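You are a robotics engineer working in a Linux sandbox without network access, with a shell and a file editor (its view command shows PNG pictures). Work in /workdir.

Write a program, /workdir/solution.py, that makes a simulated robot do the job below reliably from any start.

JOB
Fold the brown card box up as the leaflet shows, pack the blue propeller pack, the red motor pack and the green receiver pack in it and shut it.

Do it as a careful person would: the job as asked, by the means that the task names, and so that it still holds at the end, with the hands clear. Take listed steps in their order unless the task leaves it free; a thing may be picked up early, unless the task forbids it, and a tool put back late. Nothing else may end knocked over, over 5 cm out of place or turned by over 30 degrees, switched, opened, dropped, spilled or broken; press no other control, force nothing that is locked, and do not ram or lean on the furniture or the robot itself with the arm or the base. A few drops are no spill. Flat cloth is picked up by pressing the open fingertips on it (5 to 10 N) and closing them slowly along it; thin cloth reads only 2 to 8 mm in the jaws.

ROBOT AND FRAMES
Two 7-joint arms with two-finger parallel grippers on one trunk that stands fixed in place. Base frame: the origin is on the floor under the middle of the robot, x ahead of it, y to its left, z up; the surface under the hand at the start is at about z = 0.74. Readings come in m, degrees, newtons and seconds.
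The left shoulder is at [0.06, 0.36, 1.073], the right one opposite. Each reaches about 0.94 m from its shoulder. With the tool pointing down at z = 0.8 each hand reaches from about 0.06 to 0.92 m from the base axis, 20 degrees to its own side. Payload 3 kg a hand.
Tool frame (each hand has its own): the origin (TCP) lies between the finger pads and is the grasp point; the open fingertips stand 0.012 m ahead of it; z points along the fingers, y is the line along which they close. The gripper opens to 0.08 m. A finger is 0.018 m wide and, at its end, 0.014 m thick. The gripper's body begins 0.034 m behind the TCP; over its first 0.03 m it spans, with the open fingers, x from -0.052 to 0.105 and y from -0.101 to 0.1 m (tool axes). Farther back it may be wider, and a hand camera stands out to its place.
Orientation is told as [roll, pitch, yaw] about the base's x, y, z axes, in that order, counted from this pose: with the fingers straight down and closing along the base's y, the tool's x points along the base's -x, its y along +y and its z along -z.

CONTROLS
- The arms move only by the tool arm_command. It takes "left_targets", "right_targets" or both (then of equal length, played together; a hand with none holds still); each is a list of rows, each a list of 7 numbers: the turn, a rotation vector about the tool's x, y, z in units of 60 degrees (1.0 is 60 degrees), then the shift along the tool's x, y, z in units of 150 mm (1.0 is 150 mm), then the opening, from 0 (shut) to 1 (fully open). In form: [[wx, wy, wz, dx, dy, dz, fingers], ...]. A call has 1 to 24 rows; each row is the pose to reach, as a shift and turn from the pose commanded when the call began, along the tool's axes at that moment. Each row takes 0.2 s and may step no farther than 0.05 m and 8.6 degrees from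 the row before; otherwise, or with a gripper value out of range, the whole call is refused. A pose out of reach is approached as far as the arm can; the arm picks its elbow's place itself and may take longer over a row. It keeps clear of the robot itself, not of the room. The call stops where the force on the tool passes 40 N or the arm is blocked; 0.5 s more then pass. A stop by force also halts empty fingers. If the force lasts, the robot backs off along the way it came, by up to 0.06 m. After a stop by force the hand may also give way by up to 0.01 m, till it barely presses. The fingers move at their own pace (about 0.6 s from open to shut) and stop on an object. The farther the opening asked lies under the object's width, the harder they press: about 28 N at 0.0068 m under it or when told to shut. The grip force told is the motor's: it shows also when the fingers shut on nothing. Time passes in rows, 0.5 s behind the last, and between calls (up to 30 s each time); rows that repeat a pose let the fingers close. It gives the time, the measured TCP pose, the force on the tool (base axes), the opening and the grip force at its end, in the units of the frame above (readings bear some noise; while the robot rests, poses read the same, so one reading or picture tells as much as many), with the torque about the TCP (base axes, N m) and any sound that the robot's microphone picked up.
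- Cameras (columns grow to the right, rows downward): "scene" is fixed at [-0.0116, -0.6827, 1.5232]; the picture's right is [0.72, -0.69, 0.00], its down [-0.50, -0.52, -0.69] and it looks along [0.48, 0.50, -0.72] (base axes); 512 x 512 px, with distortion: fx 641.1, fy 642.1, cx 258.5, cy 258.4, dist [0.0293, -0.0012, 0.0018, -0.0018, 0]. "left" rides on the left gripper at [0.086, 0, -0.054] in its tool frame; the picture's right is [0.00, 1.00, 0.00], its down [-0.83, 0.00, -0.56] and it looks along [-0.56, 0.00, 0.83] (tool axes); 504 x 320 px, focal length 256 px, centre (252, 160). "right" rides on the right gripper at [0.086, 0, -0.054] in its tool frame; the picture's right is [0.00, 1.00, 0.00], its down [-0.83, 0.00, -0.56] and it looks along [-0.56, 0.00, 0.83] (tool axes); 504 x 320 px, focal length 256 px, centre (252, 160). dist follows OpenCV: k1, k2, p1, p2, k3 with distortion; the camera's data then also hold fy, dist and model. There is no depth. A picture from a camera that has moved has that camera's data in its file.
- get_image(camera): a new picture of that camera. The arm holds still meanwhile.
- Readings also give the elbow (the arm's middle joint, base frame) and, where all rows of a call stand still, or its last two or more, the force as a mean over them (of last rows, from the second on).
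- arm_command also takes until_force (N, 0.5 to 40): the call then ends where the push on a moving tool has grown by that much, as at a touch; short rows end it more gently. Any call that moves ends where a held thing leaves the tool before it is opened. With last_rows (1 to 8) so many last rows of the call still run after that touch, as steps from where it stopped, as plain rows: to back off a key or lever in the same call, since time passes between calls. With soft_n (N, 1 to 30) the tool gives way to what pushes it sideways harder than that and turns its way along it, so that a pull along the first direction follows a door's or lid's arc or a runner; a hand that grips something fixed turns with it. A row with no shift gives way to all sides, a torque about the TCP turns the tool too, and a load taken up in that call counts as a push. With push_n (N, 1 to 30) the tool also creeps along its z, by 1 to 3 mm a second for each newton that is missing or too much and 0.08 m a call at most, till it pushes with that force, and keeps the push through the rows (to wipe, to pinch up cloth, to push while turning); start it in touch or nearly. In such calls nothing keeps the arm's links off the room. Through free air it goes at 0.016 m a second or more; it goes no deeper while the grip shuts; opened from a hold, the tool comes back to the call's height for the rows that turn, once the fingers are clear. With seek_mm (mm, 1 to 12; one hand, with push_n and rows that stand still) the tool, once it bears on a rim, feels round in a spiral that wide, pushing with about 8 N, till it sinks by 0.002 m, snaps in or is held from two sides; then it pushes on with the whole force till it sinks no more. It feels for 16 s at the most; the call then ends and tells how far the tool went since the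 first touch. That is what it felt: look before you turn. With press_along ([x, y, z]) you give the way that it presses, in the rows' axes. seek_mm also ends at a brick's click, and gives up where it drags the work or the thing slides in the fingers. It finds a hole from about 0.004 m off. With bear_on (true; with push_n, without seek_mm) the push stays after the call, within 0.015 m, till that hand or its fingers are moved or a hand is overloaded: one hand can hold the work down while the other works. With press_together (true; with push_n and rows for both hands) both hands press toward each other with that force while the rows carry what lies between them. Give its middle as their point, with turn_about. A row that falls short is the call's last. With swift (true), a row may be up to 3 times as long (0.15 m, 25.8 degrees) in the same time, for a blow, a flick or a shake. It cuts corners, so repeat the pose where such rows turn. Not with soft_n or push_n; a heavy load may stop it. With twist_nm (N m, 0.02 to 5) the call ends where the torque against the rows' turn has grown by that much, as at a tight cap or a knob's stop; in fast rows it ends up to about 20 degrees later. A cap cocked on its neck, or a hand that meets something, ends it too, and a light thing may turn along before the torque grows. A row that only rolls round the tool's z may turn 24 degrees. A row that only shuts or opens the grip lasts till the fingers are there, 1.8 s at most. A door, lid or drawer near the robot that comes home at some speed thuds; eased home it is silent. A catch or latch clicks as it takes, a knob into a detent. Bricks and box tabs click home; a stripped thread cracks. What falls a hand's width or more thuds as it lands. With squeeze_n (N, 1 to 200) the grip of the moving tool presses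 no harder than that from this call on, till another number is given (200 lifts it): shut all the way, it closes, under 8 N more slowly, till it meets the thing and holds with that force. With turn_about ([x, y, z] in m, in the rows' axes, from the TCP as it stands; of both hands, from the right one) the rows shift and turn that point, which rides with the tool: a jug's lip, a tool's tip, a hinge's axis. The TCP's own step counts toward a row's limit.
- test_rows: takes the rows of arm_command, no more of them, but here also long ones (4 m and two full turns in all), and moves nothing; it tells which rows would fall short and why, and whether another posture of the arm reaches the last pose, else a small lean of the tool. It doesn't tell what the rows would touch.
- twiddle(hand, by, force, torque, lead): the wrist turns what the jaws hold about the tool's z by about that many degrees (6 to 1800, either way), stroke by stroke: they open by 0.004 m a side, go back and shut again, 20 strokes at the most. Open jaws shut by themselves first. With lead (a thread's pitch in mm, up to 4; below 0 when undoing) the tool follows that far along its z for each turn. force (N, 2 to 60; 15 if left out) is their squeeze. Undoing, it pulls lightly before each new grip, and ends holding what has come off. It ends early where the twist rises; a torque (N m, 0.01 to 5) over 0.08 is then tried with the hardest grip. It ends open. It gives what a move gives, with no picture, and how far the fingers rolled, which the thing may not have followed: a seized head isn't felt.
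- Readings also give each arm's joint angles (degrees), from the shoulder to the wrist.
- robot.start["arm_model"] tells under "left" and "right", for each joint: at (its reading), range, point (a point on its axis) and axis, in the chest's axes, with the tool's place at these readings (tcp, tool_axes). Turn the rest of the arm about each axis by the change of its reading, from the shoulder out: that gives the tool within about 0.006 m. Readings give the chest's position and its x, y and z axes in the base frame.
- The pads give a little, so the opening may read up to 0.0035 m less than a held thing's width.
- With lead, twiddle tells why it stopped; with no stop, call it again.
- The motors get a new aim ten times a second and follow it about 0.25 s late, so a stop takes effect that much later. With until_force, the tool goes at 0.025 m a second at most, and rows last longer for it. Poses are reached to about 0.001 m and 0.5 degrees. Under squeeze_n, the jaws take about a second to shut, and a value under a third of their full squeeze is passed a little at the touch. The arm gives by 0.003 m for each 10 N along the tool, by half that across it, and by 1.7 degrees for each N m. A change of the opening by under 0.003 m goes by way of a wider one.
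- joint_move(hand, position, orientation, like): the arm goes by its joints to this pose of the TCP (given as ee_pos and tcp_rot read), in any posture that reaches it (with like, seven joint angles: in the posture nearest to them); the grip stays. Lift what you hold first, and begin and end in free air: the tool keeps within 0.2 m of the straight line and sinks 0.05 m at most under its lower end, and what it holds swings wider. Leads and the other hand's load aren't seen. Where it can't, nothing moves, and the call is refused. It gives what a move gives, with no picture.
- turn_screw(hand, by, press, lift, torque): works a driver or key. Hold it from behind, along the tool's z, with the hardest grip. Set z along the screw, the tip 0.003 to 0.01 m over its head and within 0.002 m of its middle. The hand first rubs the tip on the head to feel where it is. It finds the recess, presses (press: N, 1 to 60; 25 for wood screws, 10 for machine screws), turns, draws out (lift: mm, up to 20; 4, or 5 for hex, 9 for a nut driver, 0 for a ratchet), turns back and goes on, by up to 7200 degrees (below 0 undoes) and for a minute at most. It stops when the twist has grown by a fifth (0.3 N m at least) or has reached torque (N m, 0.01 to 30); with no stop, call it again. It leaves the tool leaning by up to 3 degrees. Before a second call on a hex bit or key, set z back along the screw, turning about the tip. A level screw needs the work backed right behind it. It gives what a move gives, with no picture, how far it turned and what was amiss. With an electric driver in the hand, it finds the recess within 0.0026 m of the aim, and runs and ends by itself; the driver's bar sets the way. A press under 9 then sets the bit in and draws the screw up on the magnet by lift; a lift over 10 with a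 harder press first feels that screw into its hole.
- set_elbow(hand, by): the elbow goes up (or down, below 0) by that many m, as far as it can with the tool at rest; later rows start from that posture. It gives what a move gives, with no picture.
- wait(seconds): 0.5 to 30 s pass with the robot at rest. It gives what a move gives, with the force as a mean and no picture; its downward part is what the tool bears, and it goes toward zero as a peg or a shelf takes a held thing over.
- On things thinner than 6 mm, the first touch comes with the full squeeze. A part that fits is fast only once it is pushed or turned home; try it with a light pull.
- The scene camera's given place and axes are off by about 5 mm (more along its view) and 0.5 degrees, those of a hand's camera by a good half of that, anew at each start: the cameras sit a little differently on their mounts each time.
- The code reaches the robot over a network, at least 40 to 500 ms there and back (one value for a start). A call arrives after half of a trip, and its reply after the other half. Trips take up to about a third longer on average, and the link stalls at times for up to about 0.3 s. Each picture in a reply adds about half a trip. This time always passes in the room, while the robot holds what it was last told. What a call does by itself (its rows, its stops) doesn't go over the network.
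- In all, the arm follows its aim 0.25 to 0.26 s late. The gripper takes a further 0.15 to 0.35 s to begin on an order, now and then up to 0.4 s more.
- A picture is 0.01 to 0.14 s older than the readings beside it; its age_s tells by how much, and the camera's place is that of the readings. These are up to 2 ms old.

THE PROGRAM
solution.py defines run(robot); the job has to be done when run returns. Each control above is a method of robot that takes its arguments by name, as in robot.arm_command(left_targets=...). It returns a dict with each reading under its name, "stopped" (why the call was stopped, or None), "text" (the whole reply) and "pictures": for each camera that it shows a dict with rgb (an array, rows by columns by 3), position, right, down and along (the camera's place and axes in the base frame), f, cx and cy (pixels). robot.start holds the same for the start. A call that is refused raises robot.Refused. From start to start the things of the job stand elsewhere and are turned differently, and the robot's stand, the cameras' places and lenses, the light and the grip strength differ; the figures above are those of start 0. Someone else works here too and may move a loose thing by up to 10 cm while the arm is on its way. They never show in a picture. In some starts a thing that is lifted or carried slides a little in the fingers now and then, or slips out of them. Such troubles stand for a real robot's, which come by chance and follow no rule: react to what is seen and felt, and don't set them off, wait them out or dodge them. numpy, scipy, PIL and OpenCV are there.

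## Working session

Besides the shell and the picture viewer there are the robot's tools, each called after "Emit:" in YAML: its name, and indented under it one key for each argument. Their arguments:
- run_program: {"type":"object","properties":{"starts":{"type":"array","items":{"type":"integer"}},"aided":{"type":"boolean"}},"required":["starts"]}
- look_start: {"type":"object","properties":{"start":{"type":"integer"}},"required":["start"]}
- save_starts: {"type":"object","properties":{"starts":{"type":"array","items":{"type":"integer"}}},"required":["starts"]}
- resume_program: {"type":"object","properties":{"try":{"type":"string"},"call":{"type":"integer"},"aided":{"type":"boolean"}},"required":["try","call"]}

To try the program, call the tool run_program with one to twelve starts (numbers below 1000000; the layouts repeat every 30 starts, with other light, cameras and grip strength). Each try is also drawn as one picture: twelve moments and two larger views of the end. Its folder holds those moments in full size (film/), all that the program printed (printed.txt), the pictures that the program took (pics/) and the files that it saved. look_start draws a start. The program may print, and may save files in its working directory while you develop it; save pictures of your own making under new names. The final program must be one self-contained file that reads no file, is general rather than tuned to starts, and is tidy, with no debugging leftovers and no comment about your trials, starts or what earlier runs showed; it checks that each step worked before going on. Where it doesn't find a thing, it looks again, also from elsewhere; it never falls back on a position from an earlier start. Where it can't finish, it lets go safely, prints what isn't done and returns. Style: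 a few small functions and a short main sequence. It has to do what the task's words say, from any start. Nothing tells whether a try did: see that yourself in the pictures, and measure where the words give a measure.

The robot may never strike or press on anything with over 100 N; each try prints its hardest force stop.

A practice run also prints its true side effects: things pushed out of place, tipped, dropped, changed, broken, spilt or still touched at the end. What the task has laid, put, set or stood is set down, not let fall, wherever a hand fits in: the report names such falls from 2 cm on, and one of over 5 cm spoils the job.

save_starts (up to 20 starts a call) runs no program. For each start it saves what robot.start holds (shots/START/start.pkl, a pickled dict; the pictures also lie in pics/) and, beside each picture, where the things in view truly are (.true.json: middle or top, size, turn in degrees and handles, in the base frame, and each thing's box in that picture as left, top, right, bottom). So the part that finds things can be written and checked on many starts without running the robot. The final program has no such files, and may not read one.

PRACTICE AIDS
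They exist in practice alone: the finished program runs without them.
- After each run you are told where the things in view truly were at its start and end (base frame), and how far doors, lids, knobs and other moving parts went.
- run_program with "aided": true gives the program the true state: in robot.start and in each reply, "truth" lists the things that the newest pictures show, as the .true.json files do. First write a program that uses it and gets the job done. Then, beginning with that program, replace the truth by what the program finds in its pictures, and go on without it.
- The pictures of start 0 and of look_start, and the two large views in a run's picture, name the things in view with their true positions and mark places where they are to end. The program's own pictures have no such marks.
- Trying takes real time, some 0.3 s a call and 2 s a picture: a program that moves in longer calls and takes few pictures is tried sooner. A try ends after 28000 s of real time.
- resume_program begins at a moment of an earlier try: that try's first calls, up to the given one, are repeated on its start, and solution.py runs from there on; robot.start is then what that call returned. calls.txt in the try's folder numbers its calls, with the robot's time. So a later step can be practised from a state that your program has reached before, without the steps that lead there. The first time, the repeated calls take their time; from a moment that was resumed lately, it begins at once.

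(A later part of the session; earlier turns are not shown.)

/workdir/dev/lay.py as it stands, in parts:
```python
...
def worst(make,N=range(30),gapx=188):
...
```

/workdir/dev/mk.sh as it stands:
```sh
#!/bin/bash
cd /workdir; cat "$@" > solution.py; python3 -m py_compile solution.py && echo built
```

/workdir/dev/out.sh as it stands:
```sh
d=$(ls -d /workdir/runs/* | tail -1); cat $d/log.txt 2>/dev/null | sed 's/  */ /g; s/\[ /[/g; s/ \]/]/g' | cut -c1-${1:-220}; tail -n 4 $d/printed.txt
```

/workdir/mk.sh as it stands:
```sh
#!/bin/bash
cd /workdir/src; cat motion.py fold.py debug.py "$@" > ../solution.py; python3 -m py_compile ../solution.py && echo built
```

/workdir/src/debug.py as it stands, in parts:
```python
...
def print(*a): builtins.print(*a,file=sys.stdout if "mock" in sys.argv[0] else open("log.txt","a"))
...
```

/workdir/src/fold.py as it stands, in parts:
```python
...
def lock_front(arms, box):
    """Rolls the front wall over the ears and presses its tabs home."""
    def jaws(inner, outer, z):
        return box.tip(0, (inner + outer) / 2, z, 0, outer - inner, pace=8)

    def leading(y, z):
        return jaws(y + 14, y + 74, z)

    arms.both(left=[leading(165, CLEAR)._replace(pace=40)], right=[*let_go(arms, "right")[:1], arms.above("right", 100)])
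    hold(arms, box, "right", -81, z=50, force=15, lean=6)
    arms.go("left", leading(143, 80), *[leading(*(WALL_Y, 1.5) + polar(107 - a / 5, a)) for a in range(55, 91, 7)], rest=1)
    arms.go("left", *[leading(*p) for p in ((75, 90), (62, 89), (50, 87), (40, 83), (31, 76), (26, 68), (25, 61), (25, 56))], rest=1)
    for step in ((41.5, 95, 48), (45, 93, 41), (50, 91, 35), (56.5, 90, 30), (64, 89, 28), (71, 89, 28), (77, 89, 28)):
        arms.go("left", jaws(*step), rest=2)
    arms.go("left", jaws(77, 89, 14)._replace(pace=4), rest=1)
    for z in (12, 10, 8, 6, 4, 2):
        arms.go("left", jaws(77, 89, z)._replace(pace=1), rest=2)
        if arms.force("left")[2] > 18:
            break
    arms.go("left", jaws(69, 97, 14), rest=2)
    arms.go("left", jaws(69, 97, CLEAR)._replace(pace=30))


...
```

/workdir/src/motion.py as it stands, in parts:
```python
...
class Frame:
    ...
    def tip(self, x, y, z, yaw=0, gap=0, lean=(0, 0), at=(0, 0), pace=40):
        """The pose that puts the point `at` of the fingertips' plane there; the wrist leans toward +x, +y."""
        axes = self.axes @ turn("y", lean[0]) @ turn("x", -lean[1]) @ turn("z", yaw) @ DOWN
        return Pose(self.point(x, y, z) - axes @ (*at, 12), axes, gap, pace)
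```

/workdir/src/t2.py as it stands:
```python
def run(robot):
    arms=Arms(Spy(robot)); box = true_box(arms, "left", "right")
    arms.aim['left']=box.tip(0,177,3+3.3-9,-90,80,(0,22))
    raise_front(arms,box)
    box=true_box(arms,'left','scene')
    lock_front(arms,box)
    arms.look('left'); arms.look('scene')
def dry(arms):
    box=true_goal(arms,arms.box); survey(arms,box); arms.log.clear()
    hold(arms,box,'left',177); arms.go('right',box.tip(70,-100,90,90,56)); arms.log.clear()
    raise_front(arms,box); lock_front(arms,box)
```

```bash
cd /workdir/dev; cat > s1.py <<'EOF'
from lay import *
from multiprocessing import Pool
N=[1,3,7,11,15,19,21,23,27]
def pair(b,xl,wl,ly,lx,wr): return dict(left=b.tip(xl,69,56,wl,60),right=b.tip(0,-81,50,wr,80,(lx,-ly)))
def f(a): return a,worst(lambda b:pair(b,*a),N)
if __name__=='__main__':
    V=[(xl,0,ly,lx,90) for xl in(-40,0,40) for ly in(6,12,18) for lx in(0,)]
    with Pool(2) as p:
        for a,s in p.map(f,V): print(a,s)
EOF
export OMP_NUM_THREADS=1; time python3 s1.py
```

```text
(-40, 0, 6, 0, 90)  jl 29@23 leaf 125@1 jr 5@7 arms -41@15:l6-l5
(-40, 0, 12, 0, 90)  jl 29@23 leaf 123@1 jr 7@15 arms -16@1:l6-l6
(-40, 0, 18, 0, 90)  jl 29@23 leaf 122@1 jr 9@7 arms 10@3:l6-l6
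(0, 0, 6, 0, 90)  jl 33@23 leaf 125@1 jr 5@7 arms -37@15:l6-l5
(0, 0, 12, 0, 90)  jl 33@23 leaf 123@1 jr 7@15 arms -20@15:l6-l6
(0, 0, 18, 0, 90)  jl 33@23 leaf 122@1 jr 9@7 arms 7@1:l6-l6
(40, 0, 6, 0, 90)  jl 35@1 leaf 125@1 jr 5@7 arms -10@15:l6-l5
(40, 0, 12, 0, 90)  jl 35@1 leaf 123@1 jr 7@15 arms -13@15:l6-l5
(40, 0, 18, 0, 90)  jl 35@1 leaf 122@1 jr 9@7 arms 10@15:l6-l6
real	0m2.678s
user	0m4.304s
sys	0m0.107s
```

```bash
cd /workdir/dev; cat > s1.py <<'EOF'
from lay import *
from multiprocessing import Pool
N=[1,3,7,11,15,19,21,23,27]
def pair(b,xl,ll,ly,y,z): return dict(left=b.tip(xl,y,z,0,60,(ll,0)),right=b.tip(0,-81,50,90,80,(0,-ly)))
def f(a): return a,worst(lambda b:pair(b,*a),N)
if __name__=='__main__':
    V=[(xl,ll,ly,*p) for xl,ll in((0,15),(0,25),(30,15),(30,25),(45,10),(-30,-15)) for ly in(10,16) for p in((69,56),(83,25))]
    with Pool(2) as p:
        for a,s in p.map(f,V): print(a,s)
EOF
export OMP_NUM_THREADS=1; time python3 s1.py; cd ..; grep -l front_over runs/*/solution.py | tr '\n' ' '; grep -h "meet\|leant" runs/04[0-5]*/printed.txt | cut -c1-300 | head
```

```text
(0, 15, 10, 69, 56)  jl 34@1 leaf 124@1 jr 6@15 arms -10@23:l5-l5
(0, 15, 10, 83, 25)  jl 35@1 leaf 124@1 jr 6@15 arms 2@23:l5-l5
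(0, 15, 16, 69, 56)  jl 34@1 leaf 122@1 jr 8@15 arms -3@23:l6-l6
(0, 15, 16, 83, 25)  jl 35@1 leaf 122@1 jr 8@15 arms 12@23:l6-l6
(0, 25, 10, 69, 56)  jl 30@1 leaf 124@1 jr 6@15 arms -24@7:l6-l5
(0, 25, 10, 83, 25)  jl 31@1 leaf 124@1 jr 6@15 arms -14@7:l5-l5
(0, 25, 16, 69, 56)  jl 30@1 leaf 122@1 jr 8@15 arms -23@23:l5-l5
(0, 25, 16, 83, 25)  jl 31@1 leaf 122@1 jr 8@15 arms -10@23:l5-l5
(30, 15, 10, 69, 56)  jl 31@1 leaf 124@1 jr 6@15 arms -15@7:l6-l5
(30, 15, 10, 83, 25)  jl 32@1 leaf 117@1 jr 6@15 arms -1@7:l6-l5
(30, 15, 16, 69, 56)  jl 31@1 leaf 122@1 jr 8@15 arms -12@23:l6-l5
(30, 15, 16, 83, 25)  jl 32@1 leaf 117@1 jr 8@15 arms 4@23:l5-l6
(30, 25, 10, 69, 56)  jl 26@1 leaf 117@1 jr 6@15 arms -21@7:l5-l5
(30, 25, 10, 83, 25)  jl 28@1 leaf 102@1 jr 6@15 arms -14@7:l5-l5
(30, 25, 16, 69, 56)  jl 26@1 leaf 117@1 jr 8@15 arms -18@23:l5-l5
(30, 25, 16, 83, 25)  jl 28@1 leaf 102@1 jr 8@15 arms -5@23:l5-l5
(45, 10, 10, 69, 56)  jl 31@1 leaf 124@1 jr 6@15 arms -9@7:l6-l5
(45, 10, 10, 83, 25)  jl 32@1 leaf 112@1 jr 6@15 arms 7@7:l6-l6
(45, 10, 16, 69, 56)  jl 31@1 leaf 122@1 jr 8@15 arms -4@23:l6-l5
(45, 10, 16, 83, 25)  jl 32@1 leaf 112@1 jr 8@15 arms 14@23:l5-l6
(-30, -15, 10, 69, 56)  jl 19@23 leaf 124@1 jr 6@15 arms -7@3:l6-l5
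(-30, -15, 10, 83, 25)  jl 12@23 leaf 124@1 jr 6@15 arms 12@3:l7-l5
(-30, -15, 16, 69, 56)  jl 19@23 leaf 122@1 jr 8@15 arms 16@3:l6-l6
(-30, -15, 16, 83, 25)  jl 12@23 leaf 122@1 jr 8@15 arms 35@3:l7-l6
runs/035_start0/solution.py runs/036_start0/solution.py runs/037_start0/solution.py runs/038_start0/solution.py runs/039_start0/solution.py runs/040_start0/solution.py runs/041_start0/solution.py runs/042_start0/solution.py [96] fold_ear:221 lF[-0.  2.  6.] R[-28.6 -77.9  35.7] g0 F[ 0.1 -0.1 -0.3] box[ 1. -1.  1.] -0 t0 ls=1 rs=1 ['right hand out of reach, approached as far as the arm can: row 16 (row 16: the arm would meet the other arm; short by 0.006 m and 0.0 degrees)']
[1] hold:134 L[ -9.6 151.9 132.2] g0 F[-0.4  0.1  0. ] box[0. 0. 1.] -0 t0  ['left hand out of reach, approached as far as the arm can: row 10 (row 10: the arm would meet the other arm; short by 0.009 m and 1.0 degrees)']
[24] crack:170 R[91.8 50.5 59.9] g72 F[0.4 0.3 0.2] box[1. 1. 2.] 0 t0  ['right hand out of reach, approached as far as the arm can: row 7 (row 7: the arm would meet the other arm; short by 0.031 m and 0.0 degrees)', 'the left forearm leant on something, up to 13 N', 'stops so far: 1, the hardest at
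real	0m5.335s
user	0m9.558s
sys	0m0.104s
```

```bash
cd /workdir; sed -i 's/z=50, force=15, lean=6)/z=50, force=15, lean=12)/' src/fold.py; ./mk.sh t2.py
```

```text
built
```

Emit:
resume_program:
  try: "059_start5"
  call: 57
  aided: true

```text
start 5: the program crashed; ended at 164 s after 7 calls; force stops 1, the hardest at 40 N; side effects: spares box is still touched; picture: runs/060_start5/film.png
truly, at the start (base frame, m): brown card box middle [0.473, -0.14, 0.741], turned 179.0 degrees; blue propeller pack middle [0.391, 0.129, 0.749], turned -26.0 degrees; brown card box inside top [0.473, -0.141, 0.743], turned 179.0 degrees; red motor pack middle [0.551, 0.09, 0.75], turned -56.0 degrees; green receiver pack middle [0.579, 0.172, 0.748], turned -29.0 degrees; box leaflet middle [0.699, -0.17, 0.873], turned -90.0 degrees; brown card box left side middle [0.57, -0.14, 0.741], turned to -0.0 degrees (shut 90.0, open 0.0); brown card box left back ear middle [0.569, -0.252, 0.741], turned to 0.0 degrees (shut 90.0, open 0.0); brown card box back wall middle [0.472, -0.252, 0.741], turned to -0.0 degrees (shut 90.0, open 0.0); brown card box left front ear middle [0.571, -0.028, 0.741], turned to -0.0 degrees (shut 90.0, open 0.0); brown card box left lid wing middle [0.558, -0.363, 0.741], turned to 0.0 degrees (shut 90.0, open 0.0); brown card box front wall middle [0.474, -0.027, 0.741], turned to -0.0 degrees (shut 90.0, open 0.0); brown card box lid middle [0.471, -0.359, 0.741], turned to 0.0 degrees (shut 90.0, open 0.0); brown card box right side middle [0.376, -0.139, 0.741], turned to -0.0 degrees (shut 90.0, open 0.0); brown card box right back ear middle [0.375, -0.25, 0.741], turned to 0.0 degrees (shut 90.0, open 0.0);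 brown card box wall top middle [0.474, 0.002, 0.741], turned to -0.0 degrees (shut 90.0, open 0.0)
truly, at the end (base frame, m): brown card box middle [0.418, -0.139, 0.741], turned 178.0 degrees; blue propeller pack middle [0.391, 0.129, 0.749], turned -26.0 degrees; brown card box inside top [0.417, -0.141, 0.743], turned 178.0 degrees; red motor pack middle [0.551, 0.09, 0.75], turned -56.0 degrees; green receiver pack middle [0.579, 0.172, 0.748], turned -29.0 degrees; brown card box inner wall middle [0.424, 0.03, 0.742], turned to 0.4 degrees (shut 90.0, open 0.0); brown card box wall top middle [0.423, 0.002, 0.742], turned to -0.1 degrees (shut 90.0, open 0.0); brown card box left back ear middle [0.471, -0.223, 0.777], turned to 93.3 degrees (shut 90.0, open 0.0); brown card box right back ear middle [0.356, -0.219, 0.777], turned to 93.5 degrees (shut 90.0, open 0.0); brown card box back wall middle [0.413, -0.252, 0.742], turned to 0.1 degrees (shut 90.0, open 0.0); brown card box left side middle [0.5, -0.143, 0.765], turned to 64.1 degrees (shut 90.0, open 0.0); brown card box right side middle [0.334, -0.136, 0.764], turned to 62.3 degrees (shut 90.0, open 0.0); brown card box front wall middle [0.422, -0.027, 0.742], turned to 0.1 degrees (shut 90.0, open 0.0); brown card box left front ear middle [0.477, -0.061, 0.777], turned to 95.1 degrees (shut 90.0, open 0.0); brown card box right front ear middle [0.363, -0.057, 0.778], turned to 95.4 degrees (shut 90.0, open 0.0); brown card box lid middle [0.409, -0.359, 0.742], turned to -0.1 degrees (shut 90.0, open 0.0)
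truly, parts that move: brown card box left side turns from 90 (shut) to 0 (open) degrees: -0 at the start, -0 to 126.6 on the way, 64.1 at the end; brown card box left back ear turns from 90 (shut) to 0 (open) degrees: 0 at the start, 0 to 167.4 on the way, 93.3 at the end; brown card box back wall turns from 90 (shut) to 0 (open) degrees: -0 at the start, -0.5 to 0.2 on the way, 0.1 at the end; brown card box left front ear turns from 90 (shut) to 0 (open) degrees: -0 at the start, -0 to 169.3 on the way, 95.1 at the end; brown card box left lid wing turns from 90 (shut) to 0 (open) degrees: 0 at the start, 0 to 0.3 on the way, 0.3 at the end; brown card box front wall turns from 90 (shut) to 0 (open) degrees: -0 at the start, -0.4 to 0.1 on the way, 0.1 at the end; brown card box lid turns from 90 (shut) to 0 (open) degrees: 0 at the start, -0.2 to 0.4 on the way, -0.1 at the end; brown card box right side turns from 90 (shut) to 0 (open) degrees: -0 at the start, -0 to 124.5 on the way, 62.3 at the end
Traceback (most recent call last):
  File "solution.py", line 391, in run
    raise_front(arms,box)
    ~~~~~~~~~~~^^^^^^^^^^
  File "solution.py", line 270, in raise_front
    crack(arms, INNER, 54, 9, left=(box.sub(0, INNER_Y, 90), 180, 0))
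    ~~~~~^^^^^^^^^^^^^^^^^^^^^^^^^^^^^^^^^^^^^^^^^^^^^^^^^^^^^^^^^^^^
  File "solution.py", line 188, in crack
    each((length + 8, -1, 1.3), (length - depth, -1, 1.5))
    ~~~~^^^^^^^^^^^^^^^^^^^^^^^^^^^^^^^^^^^^^^^^^^^^^^^^^^
  File "solution.py", line 183, in each
    arms.both(**{hand: [finger(hand, *step) for step in steps] for hand in edges}, rest=1)
    ~~~~~~~~~^^^^^^^^^^^^^^^^^^^^^^^^^^^^^^^^^^^^^^^^^^^^^^^^^^^^^^^^^^^^^^^^^^^^^^^^^^^^^
  File "solution.py", line 93, in both
    raise Trouble(f"a move was stopped: {why}")
<run_path>.Trouble: a move was stopped: stopped in row 13 (left hand): the force on the tool passed its limit at 40 N (the readings are from after the stop); the commanded pose is now the measured one
```

```bash
cd /workdir; bash dev/out.sh
```

```text
[1] true_box:367 look left lbe=93 lfe=95 rfe=95 ls=64 rbe=94
[2] true_box:367 look right lbe=93 lfe=95 rfe=95 ls=64 rbe=94
frame [417.4 -139.4 740.] -2.3
[3] raise_front:268 L[-0.7 177. 88.6] g80.0/0 F[0 0 0] R[74.6 -98.1 109.4] g56.2/0 F[0 0 0] b[0 0 0]0 lbe=93 lfe=95 rfe=95 ls=64 rbe=94 
[4] hold:152 R[-0.1 -33.4 3.9] g79.9/0 F[-7 0 26] b[0 0 -1]0 lbe=93 lfe=95 rfe=95 ls=64 rbe=94 rs=62 
[5] hold:153 R[-0. -33.5 3.8] g79.9/0 F[-7 -3 28] b[0 0 -1]0 lbe=93 lfe=95 rfe=95 ls=64 rbe=94 rs=62 
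[6] crack:185 L[0.1 209.1 5.] g0.2/26 F[0 0 -1] rF[-6 -4 28] b[1 0 -1]0 lbe=93 lfe=95 rfe=95 ls=64 rbe=94 rs=62 
[7] crack:188 L[0.9 203.5 0.5] g14.1/0 F[0 0 0] b[1 0 -1]0 lbe=93 lfe=95 rfe=95 ls=64 rbe=94 rs=62 ['stops so far: 1, the hardest at 40 N', 'stopped in row 13 (left hand): the force on the tool passed its limit at 40 N (
    ~~~~~~~~~^^^^^^^^^^^^^^^^^^^^^^^^^^^^^^^^^^^^^^^^^^^^^^^^^^^^^^^^^^^^^^^^^^^^^^^^^^^^^
  File "solution.py", line 93, in both
    raise Trouble(f"a move was stopped: {why}")
<run_path>.Trouble: a move was stopped: stopped in row 13 (left hand): the force on the tool passed its limit at 40 N (the readings are from after the stop); the commanded pose is now the measured one
```

```bash
cd /workdir; cat src/motion.py; cat src/fold.py
```

```text
"""Fold a card mailer box, pack three packs in it and shut it.

Lengths are in mm and angles in degrees.  The box's own frame has its origin on the table under the
middle of the base, x across the box (away from the robot), y toward the front wall and z up.
"""
from collections import namedtuple

import cv2
import numpy as np
from scipy.spatial.transform import Rotation

HANDS = ("left", "right")
DOWN = np.diag([-1.0, 1.0, -1.0])
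TABLE, CLEAR = 740.0, 90.0
Pose = namedtuple("Pose", "place axes gap pace", defaults=[40.0])


class Trouble(Exception):
    """A step did not come out as it should."""


def vec(*values):
    return np.array(values, float)


def turn(axis, angle):
    return Rotation.from_euler(axis, angle, degrees=True).as_matrix()


def polar(radius, angle):
    return radius * vec(np.cos(np.radians(angle)), np.sin(np.radians(angle)))


# ---------------------------------------------------------------- arms

class Arms:
    """Moves the hands through poses given in the base frame."""

    def __init__(self, robot):
        self.robot, self.reading = robot, robot.start
        self.aim = {hand: self.pose(hand) for hand in HANDS}

    def pose(self, hand):
        r = self.reading
        return Pose(1000 * vec(*r[hand + "_ee_pos"]), turn("xyz", r[hand + "_tcp_rot"]) @ DOWN,
                    float(np.clip(1000 * r[hand + "_gripper_width"], 0, 80)))

    def force(self, hand):
        return vec(*self.reading.get(hand + "_mean force", self.reading[hand + "_ft_force"]))

    def look(self, camera):
        return self.robot.get_image(camera=camera)["pictures"][camera]

    def between(self, hand, poses):
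        last, path = self.aim[hand], []
        for pose in poses:
            spin = Rotation.from_matrix(last.axes.T @ pose.axes).as_rotvec()
            count = max(1, np.linalg.norm(pose.place - last.place) / pose.pace, np.degrees(np.linalg.norm(spin)) / 8)
            for part in np.linspace(0, 1, int(np.ceil(count - 1e-6)) + 1)[1:]:
                path.append(Pose(last.place + part * (pose.place - last.place),
                                 last.axes @ Rotation.from_rotvec(part * spin).as_matrix(), pose.gap))
            last = pose
        return path

    def row(self, hand, pose):
        start = self.aim[hand]
        spin = np.degrees(Rotation.from_matrix(start.axes.T @ pose.axes).as_rotvec())
        return [*(spin / 60).tolist(), *(start.axes.T @ (pose.place - start.place) / 150).tolist(), pose.gap / 80]

    def move(self, rest=0, **paths_and_limits):
        """Plays left=[poses] and right=[poses], each at its pace in mm a row, and tells why it was stopped, if it was."""
        limits = {k: v for k, v in paths_and_limits.items() if k not in HANDS}
        paths = {h: self.between(h, p) for h, p in paths_and_limits.items() if h in HANDS}
        count = max(map(len, paths.values())) + rest
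        paths = {h: p + [p[-1]] * (count - len(p)) for h, p in paths.items()}
        for first in range(0, count, 24):
            rows = {h + "_targets": [self.row(h, pose) for pose in p[first:first + 24]] for h, p in paths.items()}
            self.reading = self.robot.arm_command(**rows, **limits)
            self.aim.update({h: p[first:first + 24][-1] for h, p in paths.items()})
            why = self.reading["stopped"] or ("out of reach" if "out of reach" in self.reading["text"] else None)
            for hand in HANDS:
                pose, aim = self.pose(hand), self.aim[hand]
                astray = np.linalg.norm(self.force(hand)) < 1.8 and np.linalg.norm(pose.place - aim.place) > 1.8
                if why or astray:
                    self.aim[hand] = pose._replace(gap=aim.gap)
            if why:
                return why
        return None

    def both(self, **paths_and_options):
        why = self.move(**paths_and_options)
        if why:
            raise Trouble(f"a move was stopped: {why}")

    def go(self, hand, *poses, **options):
        self.both(**{hand: poses}, **options)

    def shifted(self, hand, shift=(0, 0, 0), gap=None, pace=40):
        aim = self.aim[hand]
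        return Pose(aim.place + shift, aim.axes, aim.gap if gap is None else gap, pace)

    def above(self, hand, height=CLEAR):
        """The pose straight over the present one with the fingertips at least that high."""
        return self.shifted(hand, (0, 0, max(0, TABLE + height + 12 - self.aim[hand].place[2])))


class Frame:
    """A place and a turn on the table, in which poses of the fingertips are told."""

    def __init__(self, x, y, yaw, z=TABLE):
        self.origin, self.yaw, self.axes = vec(x, y, z), yaw, turn("z", yaw)

    def point(self, x, y, z=0.0):
        return self.origin + self.axes @ (x, y, z)

    def local(self, point):
        return self.axes.T @ (point - self.origin)

    def sub(self, x, y, yaw=0):
        return Frame(*self.point(x, y)[:2], self.yaw + yaw, self.origin[2])

    def tip(self, x, y, z, yaw=0, gap=0, lean=(0, 0), at=(0, 0), pace=40):
        """The pose that puts the point `at` of the fingertips' plane there; the wrist leans toward +x, +y."""
        axes = self.axes @ turn("y", lean[0]) @ turn("x", -lean[1]) @ turn("z", yaw) @ DOWN
        return Pose(self.point(x, y, z) - axes @ (*at, 12), axes, gap, pace)


# ---------------------------------------------------------------- folding

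CARD, WALL, SIDE_X, WALL_Y, EAR_Y = 3.0, 51.0, 71.5, 86.5, 83.3
INNER_Y, INNER, LID_Y, WING_X, WING, FLAP_Y, FLAP = 144.4, 49.6, 137.5, 67.2, 43.3, 300.4, 42.6
ACROSS = {"left": -90, "right": 90}
AWAY = {"left": 1, "right": -1}
SHOULDER = {"left": (60, 360), "right": (60, -360)}
FINGER, GIVE = 46.0, 0.37


def descent(at, z, force):
    """Poses that come down on something at height z and press on it; `at` makes a pose of a height and a pace."""
    return [at(CLEAR, 40), at(z + 25, 40), at(z + 4, 11), at(z - 1, 1), at(z - GIVE * force, 2)]


def let_go(arms, hand):
    return [arms.shifted(hand, (0, 0, 10), pace=5), arms.above(hand)]


def hold(arms, box, hand, y, z=CARD, gap=80, force=28, lean=22):
    """Presses the box down, with the fingertips at height z and the wrist leaning away from the other hand."""
    def at(height, pace):
        return box.tip(0, y, height + 0.15 * lean, ACROSS[hand], gap, (0, lean * AWAY[hand]), pace=pace)

    arms.go(hand, *let_go(arms, hand), *descent(at, z, force - 4), rest=2)
    arms.go(hand, arms.shifted(hand, (0, 0, GIVE * np.clip(arms.force(hand)[2] - force, -10, 10))), rest=2)


def push_blank(arms, box, goal):
    """Pushes the flat blank toward `goal` by its edges, with one finger at each end."""
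    front, back = (np.sign(goal.local(box.point(0, y))[0]) for y in (158, -325))
    spots = [(69, -325)] if back > 0 else [(-69, -325), (-130, -105)]
    spots = {"left": (front * (SIDE_X + 9), 158),
             "right": max(spots, key=lambda spot: np.linalg.norm(box.point(*spot)[:2] - SHOULDER["right"]))}
    down, along = {}, {}
    for hand, (x, y) in spots.items():
        lean = (25 * (hand == "right" and back < 0), 0)
        low = 1.5 + 0.155 * lean[0]
        down[hand] = [arms.above(hand)] + [box.tip(x + 9 * np.sign(x), y + 5 * AWAY[hand], low + z, lean=lean, pace=pace)
                                           for z, pace in ((50, 40), (18, 40), (4, 8), (0, 2))]
        along[hand] = [goal.tip(x, y, low, lean=lean, pace=8)]
    arms.both(**down)
    arms.both(**along)


def crack(arms, length, angle, force, **edges):
    """Starts folds: shut fingers push each free edge toward its crease and lift it by friction.

    `edges` gives for each hand the hinge, the hand's yaw to it and its lean along it.
    """
    def finger(hand, x, z, pace=40):
        hinge, yaw, lean = edges[hand]
        return hinge.tip(x + 9, 0, z + polar(14, abs(lean))[1], yaw, 0, (0, lean), pace=pace)

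    def each(*steps):
        arms.both(**{hand: [finger(hand, *step) for step in steps] for hand in edges}, rest=1)

    arms.both(**{hand: [arms.above(hand), *[finger(hand, length + 8, z) for z in (CLEAR, 20)], finger(hand, length + 8, 4, 8)]
                 for hand in edges})
    depth = force / 5
    each((length + 8, -1, 1.3), (length - depth, -1, 1.5))
    while (felt := np.mean([arms.force(hand) @ edges[hand][0].axes[:, 0] for hand in edges])) < force:
        depth += np.clip((force + 1.5 - felt) / 4, 0.7, 2.5)
        if depth > 14:
            raise Trouble("the card's edge was not felt")
        each((length - depth, -1, 1.3))
    each(*[polar(length, tilt) - (depth - np.interp(tilt, (12, 45), (0, felt / 4 - 1)), 1) for tilt in np.linspace(3, angle, 14)])
    each(*[polar(length, tilt) - (0, 3) for tilt in np.linspace(angle, 15, 7)], (length + 8, 10, 5))


def crack_pair(arms, box, x, y, length, lean=10):
    """Starts two opposite folds at once, so that each hand backs the other."""
    crack(arms, length, 45, 25, right=(box.sub(x, y - 16), 0, -10), left=(box.sub(-x, y + 16, 180), 180, -lean))
    arms.both(**{hand: [arms.above(hand)] for hand in HANDS})


def crease(arms, hand, hinge, yaw, length, angle):
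    """Folds a started panel over to `angle` and lets it spring back."""
    def pad(x, z, pace=40):
        return hinge.tip(x, 0, z, yaw, 50, at=(0, -np.sign(yaw) * 25), pace=pace)

    def pushing(tilt, pace=8):
        along = polar(length - 1.2, tilt) - (0, 10.8) if tilt < 90 else polar(length - 12, tilt)
        return pad(*along + polar(CARD / 2, tilt - 90) + (0, CARD / 2), pace)

    arms.go(hand, arms.above(hand), pad(length + 5, CLEAR), pad(length + 5, 26), pad(length + 5, 7, 8))
    for part in np.array_split(np.arange(angle, 16, -8)[::-1], 2):
        arms.go(hand, *[pushing(tilt) for tilt in part], rest=1)
    arms.go(hand, pad(12, length - 8, 12), pad(12, CLEAR))


def fold_sides(arms, box):
    crack_pair(arms, box, SIDE_X, 0, WALL)
    arms.both(left=[box.tip(-60, 130, CLEAR, -45, 50), box.tip(0, 110, CLEAR, ACROSS["left"], 50)],
              right=[box.tip(80, -120, CLEAR, 45, 80)])
    box = true_box(arms, "left", "right")
    hold(arms, box, "right", -155)
    for side in (1, -1):
        crease(arms, "left", box.sub(side * SIDE_X, 20, 90 - 90 * side), -90 * side, WALL, 130)


def fold_ear(arms, box, hand, side, end):
    """Sweeps one ear round and then pinches it toward its side wall, so that it comes to rest square."""
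    def jaws(x, y, gap, z=35, pace=40):
        return box.tip(side * x, end * y, z, ACROSS[hand], gap, (0, 10 * AWAY[hand]), pace=pace)

    def behind(angle, z=35):
        hinge, radius = np.interp(angle, (110, 130), (78, SIDE_X)), np.interp(angle, (25, 70), (48, 40))
        along, facing = polar(1, 90 + angle), polar(1, angle)
        x, y = (hinge, EAR_Y) + radius * along + (CARD / 2 + np.abs(facing) @ (7, 9)) * facing
        gap = np.interp(angle, (35, 88, 108, 128, 145, 165), (0, 60, 60, 46, 33, 20))
        return jaws(x + 7 + gap / 2, y, gap, z)

    start = [arms.above(hand, 80), jaws(117, 131, 0, 80), jaws(117, 131, 0, pace=20), jaws(97, 131, 0, pace=10)]
    arms.go(hand, *start, *map(behind, (5, 20, 35, *np.linspace(41, 88, 9))), rest=2)
    arms.go(hand, *map(behind, np.linspace(94, 160, 12)), *[jaws(68, 47, gap) for gap in (20, 20, 15)], rest=2)
    arms.go(hand, *map(behind, np.linspace(155, 85, 8)), behind(85), behind(85, z=85))


def fold_ears(arms, box):
    for side in (-1, 1):
        fold_ear(arms, box, "left", side, 1)
    near = box.origin[0] < 450
    if near:
        hold(arms, box, "right", -240)
        fold_ear(arms, box, "left", -1, -1)
    arms.go("left", arms.above("left"), box.tip(0, 177, CLEAR, ACROSS["left"], 80, (0, 20)))
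    hold(arms, box, "left", 177)
    for side in (1, -1)[:2 - int(near)]:
        fold_ear(arms, box, "right", side, -1)


def raise_front(arms, box):
    """Stands the front wall up by its far edge and lets it spring back."""
    def finger(y, z, lean=0, pace=8):
        return box.tip(0, y, z, ACROSS["left"], 0, (0, lean), (-9, 0), pace)

    def around(radius, angle, lower=0):
        return finger(*(WALL_Y, CARD / 2 - lower) + polar(radius, angle), np.interp(angle, (25, 55, 116), (0, 15, 28)), 16)

    arms.both(left=let_go(arms, "left"), right=[arms.above("right", 110)])
    hold(arms, box, "right", -35, lean=8)
    crack(arms, INNER, 54, 9, left=(box.sub(0, INNER_Y, 90), 180, 0))
    arms.go("left", finger(199, 7), finger(187, 10), *[around(np.interp(a, (15, 25, 40), (102, 98, 97)), a, 12) for a in range(17, 56, 3)], rest=1)
    arms.go("left", *[around(86, a) for a in range(54, 117, 5)], rest=1)
    arms.go("left", *[around(90, a) for a in (100, 85, 70, 55)], finger(170, 70, 15, 16), finger(175, CLEAR, 0, 16))


def lock_front(arms, box):
    """Rolls the front wall over the ears and presses its tabs home."""
    def jaws(inner, outer, z):
        return box.tip(0, (inner + outer) / 2, z, 0, outer - inner, pace=8)

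    def leading(y, z):
        return jaws(y + 14, y + 74, z)

    arms.both(left=[leading(165, CLEAR)._replace(pace=40)], right=[*let_go(arms, "right")[:1], arms.above("right", 100)])
    hold(arms, box, "right", -81, z=50, force=15, lean=12)
    arms.go("left", leading(143, 80), *[leading(*(WALL_Y, 1.5) + polar(107 - a / 5, a)) for a in range(55, 91, 7)], rest=1)
    arms.go("left", *[leading(*p) for p in ((75, 90), (62, 89), (50, 87), (40, 83), (31, 76), (26, 68), (25, 61), (25, 56))], rest=1)
    for step in ((41.5, 95, 48), (45, 93, 41), (50, 91, 35), (56.5, 90, 30), (64, 89, 28), (71, 89, 28), (77, 89, 28)):
        arms.go("left", jaws(*step), rest=2)
    arms.go("left", jaws(77, 89, 14)._replace(pace=4), rest=1)
    for z in (12, 10, 8, 6, 4, 2):
        arms.go("left", jaws(77, 89, z)._replace(pace=1), rest=2)
        if arms.force("left")[2] > 18:
            break
    arms.go("left", jaws(69, 97, 14), rest=2)
    arms.go("left", jaws(69, 97, CLEAR)._replace(pace=30))


def slide(arms, box, goal):
    """Slides the box to `goal` by its near side wall."""
    def grip(frame, z, gap, pace=40):
        return frame.tip(-SIDE_X, 20, z, ACROSS["left"], gap, pace=pace)

    arms.both(left=[arms.above("left"), grip(box, CLEAR, 36)],
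              right=[arms.above("right"), box.tip(50, -200, CLEAR, ACROSS["right"])])
    arms.go("left", grip(box, 22, 36, 20), grip(box, 22, 0))
    arms.go("left", grip(goal, 22, 0, 10), rest=1)
    arms.go("left", grip(goal, 22, 36))
    arms.go("left", grip(goal, CLEAR, 36))
    return goal


def make_room(arms, box, x):
    if box.origin[0] < x - 5:
        box = slide(arms, box, Frame(x, box.origin[1], box.yaw))
        hold(arms, box, "left", 177)
    return box
```

```bash
cd /workdir; cat src/debug.py; cat src/t1.py; cat src/t2.py; cat mk.sh; cat dev/out.sh; ls dev src runs | head -150
```

```text
# ================= practice layer
import sys,builtins
def print(*a): builtins.print(*a,file=sys.stdout if "mock" in sys.argv[0] else open("log.txt","a"))
np.set_printoptions(precision=1,suppress=True,linewidth=220)
class Spy:
    def __init__(s,robot):
        s.r=robot; s.Refused=robot.Refused; s.start=robot.start; s.truth={}; s.n=0; s.box=None; s.last=robot.start; s.quiet=False; s.take(robot.start)
    def take(s,rep):
        if 'left_ee_pos' in rep: s.last=rep
        t=rep.get('truth')
        if t:
            if isinstance(t,dict): t=t.get('things',t)
            s.fresh={x['name'].replace('brown card box ','') for x in t}
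            for x in t: s.truth[x['name'].replace('brown card box ','')]=x
        return rep
    def __getattr__(s,name):
        f=getattr(s.r,name)
        def call(**kw):
            rep=s.take(f(**kw)); s.n+=1
            if not s.quiet: s.show(name,kw,rep)
            return rep
        return call
    def ang(s): return ' '.join(''.join(w[0] for w in k.split())+'=%.0f'%v['now'] for k,v in s.truth.items() if 'now' in v and abs(v['now'])>0.9 and k in s.fresh and 'switch' not in k) if s.truth else ''
    def show(s,name,kw,rep):
        fr=sys._getframe(2)
        while fr.f_code.co_name in('move','go','look','both','each'): fr=fr.f_back
        B=s.box or Frame(0,0,0); r=s.last; o=f"[{s.n}] {fr.f_code.co_name}:{fr.f_lineno}"
        open('joints.txt','a').write(repr((s.n,r['left_joint angles'],r['right_joint angles'],'meet the other' in rep['text'],'leant' in rep['text']))+'\n')
        if name=='get_image': print(o,'look',kw['camera'],s.ang()); return
        for h in HANDS:
            R=turn('xyz',r[h+'_tcp_rot'])@DOWN; p=1000*vec(*r[h+'_ee_pos'])+12*R[:,2]; f=B.axes.T@vec(*r.get(h+'_mean force',r[h+'_ft_force']))
            if h+'_targets' in kw or kw.get('hand')==h: o+=f" {h[0].upper()}{B.local(p)} g{1000*r[h+'_gripper_width']:.1f}/{r[h+'_gripper_force']:.0f} F{np.round(f).astype(int)}"
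            elif np.linalg.norm(f)>2.5: o+=f" {h[0]}F{np.round(f).astype(int)}"
        if 'brown card box' in s.truth:
            t=s.truth['brown card box']; o+=f" b{np.round(B.local(1000*vec(*t['centre']))-(0,0,1.5)).astype(int)}{(t['yaw']-B.yaw)%360-180:.0f}"+(f" t{t['tilt']}" if t['tilt'] else '')
        extra=[l for l in rep['text'].split('\n') if not l.startswith(('left_','right_','chest','clock','left joints','right joints'))]
        print(o,s.ang(),[e[:160] for e in extra if e] or '')
    def frame(s):
        t=s.truth['brown card box']; a=t['yaw']+180
        M={'brown card box':(0,0),'left side':(71.5,0),'right side':(-71.5,0),'front wall':(0,86.6),'back wall':(0,-86.6)}
        if abs(s.truth.get('back wall',{'now':9})['now'])<3: M['lid']=(0,-137.5)
        if abs(s.truth.get('front wall',{'now':9})['now'])<3: M['wall top']=(0,137.5)
        k=[n for n in M if n in s.fresh]
        A=np.array([complex(*M[n]) for n in k]); B=1000*np.array([complex(*s.truth[n].get('pivot',s.truth[n]['centre'])[:2]) for n in k])
        if len(k)>=4: a=np.degrees(np.angle(np.sum((B-B.mean())*np.conj(A-A.mean()))))
        c=B.mean()-A.mean()*np.exp(1j*np.radians(a))
        s.box=Frame(c.real,c.imag,(a+180)%360-180); print('frame',s.box.origin,round(s.box.yaw,1)); return s.box
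def true_box(arms,*cams):
    for c in cams: arms.look(c)
    return arms.robot.frame()
def true_packs(spy):
    out=[]
    for n,(l,w) in (('blue propeller pack',(84,34)),('red motor pack',(44,40)),('green receiver pack',(58,34))):
        if n in spy.truth:
            p=spy.truth[n]; f=Frame(*1000*vec(*p['centre'][:2]),p['yaw']); out+=[f.point(i*l/2,j*w/2) for i in(-1,0,1) for j in(-1,0,1)]
    return np.array(out)
def true_goal(spy,box,gapx=188):
    foot=1000*spy.truth['box leaflet']['centre'][0]-96.5
    C=true_packs(spy); C=C[np.abs(C[:,0]-(foot-gapx))<110]
    return Frame(foot-gapx,min(box.origin[1],C[:,1].min()-232),0)
def survey(arms,box):
    arms.both(left=[arms.above('left'),box.tip(60,130,170,0,80,(10,0))],right=[arms.above('right'),box.tip(60,-200,170,0,80,(10,0))])
def place(arms):
    spy=arms.robot; box=spy.frame(); goal=true_goal(spy,box); print('goal',goal.origin)
    for k in range(4):
        survey(arms,box); box=true_box(arms,'right','left')
        if max(abs(goal.local(box.point(0,y))[0]) for y in(158,-325))<7 and goal.local(box.origin)[1]<8: break
        push_blank(arms,box,goal); box=goal
    return box
def run(robot):
    arms=Arms(Spy(robot))
    box=place(arms)
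    fold_sides(arms,box)
    arms.look('right'); arms.look('scene')
    arms.go('left',arms.above('left')); box=true_box(arms,'left')
    fold_ears(arms,box)
    arms.look('left'); arms.look('scene')
def dry(arms):
    box=arms.box; goal=true_goal(arms,box)
    survey(arms,box); push_blank(arms,box,goal); box=goal; survey(arms,box)
    fold_sides(arms,box); fold_ears(arms,box)
def run(robot):
    arms=Arms(Spy(robot)); box = true_box(arms, "left", "right")
    arms.aim['left']=box.tip(0,177,3+3.3-9,-90,80,(0,22))
    raise_front(arms,box)
    box=true_box(arms,'left','scene')
    lock_front(arms,box)
    arms.look('left'); arms.look('scene')
def dry(arms):
    box=true_goal(arms,arms.box); survey(arms,box); arms.log.clear()
    hold(arms,box,'left',177); arms.go('right',box.tip(70,-100,90,90,56)); arms.log.clear()
    raise_front(arms,box); lock_front(arms,box)
#!/bin/bash
cd /workdir/src; cat motion.py fold.py debug.py "$@" > ../solution.py; python3 -m py_compile ../solution.py && echo built
d=$(ls -d /workdir/runs/* | tail -1); cat $d/log.txt 2>/dev/null | sed 's/  */ /g; s/\[ /[/g; s/ \]/]/g' | cut -c1-${1:-220}; tail -n 4 $d/printed.txt
dev:
e1.py
e10.py
e11.py
e12.py
e13.py
e14.py
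e15.py
e16.py
e17.py
e18.py
e19.py
e2.py
e20.py
e21.py
e22.py
e23.py
e24.py
e3.py
e4.py
e5.py
e6.py
e7.py
e8.py
e9.py
kin.py
lay.py
lib.py
lib2.py
lib3.py
mk.sh
mock.py
mont.py
out.sh
s1.py
short.py
vis.py

runs:
003_start0
004_start0
005_start0
006_start0
007_start0
008_start0
009_start0
010_start0
011_start0
012_start0
013_start0
014_start0
015_start0
016_start0
017_start0
018_start0
019_start0
020_start0
021_start0
022_start0
023_start0
024_start0
025_start0
026_start0
027_start0
028_start0
029_start0
030_start0
031_start0
032_start0
033_start0
034_start0
035_start0
036_start0
037_start0
038_start0
039_start0
040_start0
041_start0
042_start0
043_start0
044_start0
044_start2
045_start2
046_start20
048_start5
049_start5
050_start5
051_start5
052_start5
053_start5
054_start5
055_start5
056_start5
057_start5
058_start5
059_start5
060_start5

src:
debug.py
fold.py
motion.py
t1.py
t2.py
t3.py
```

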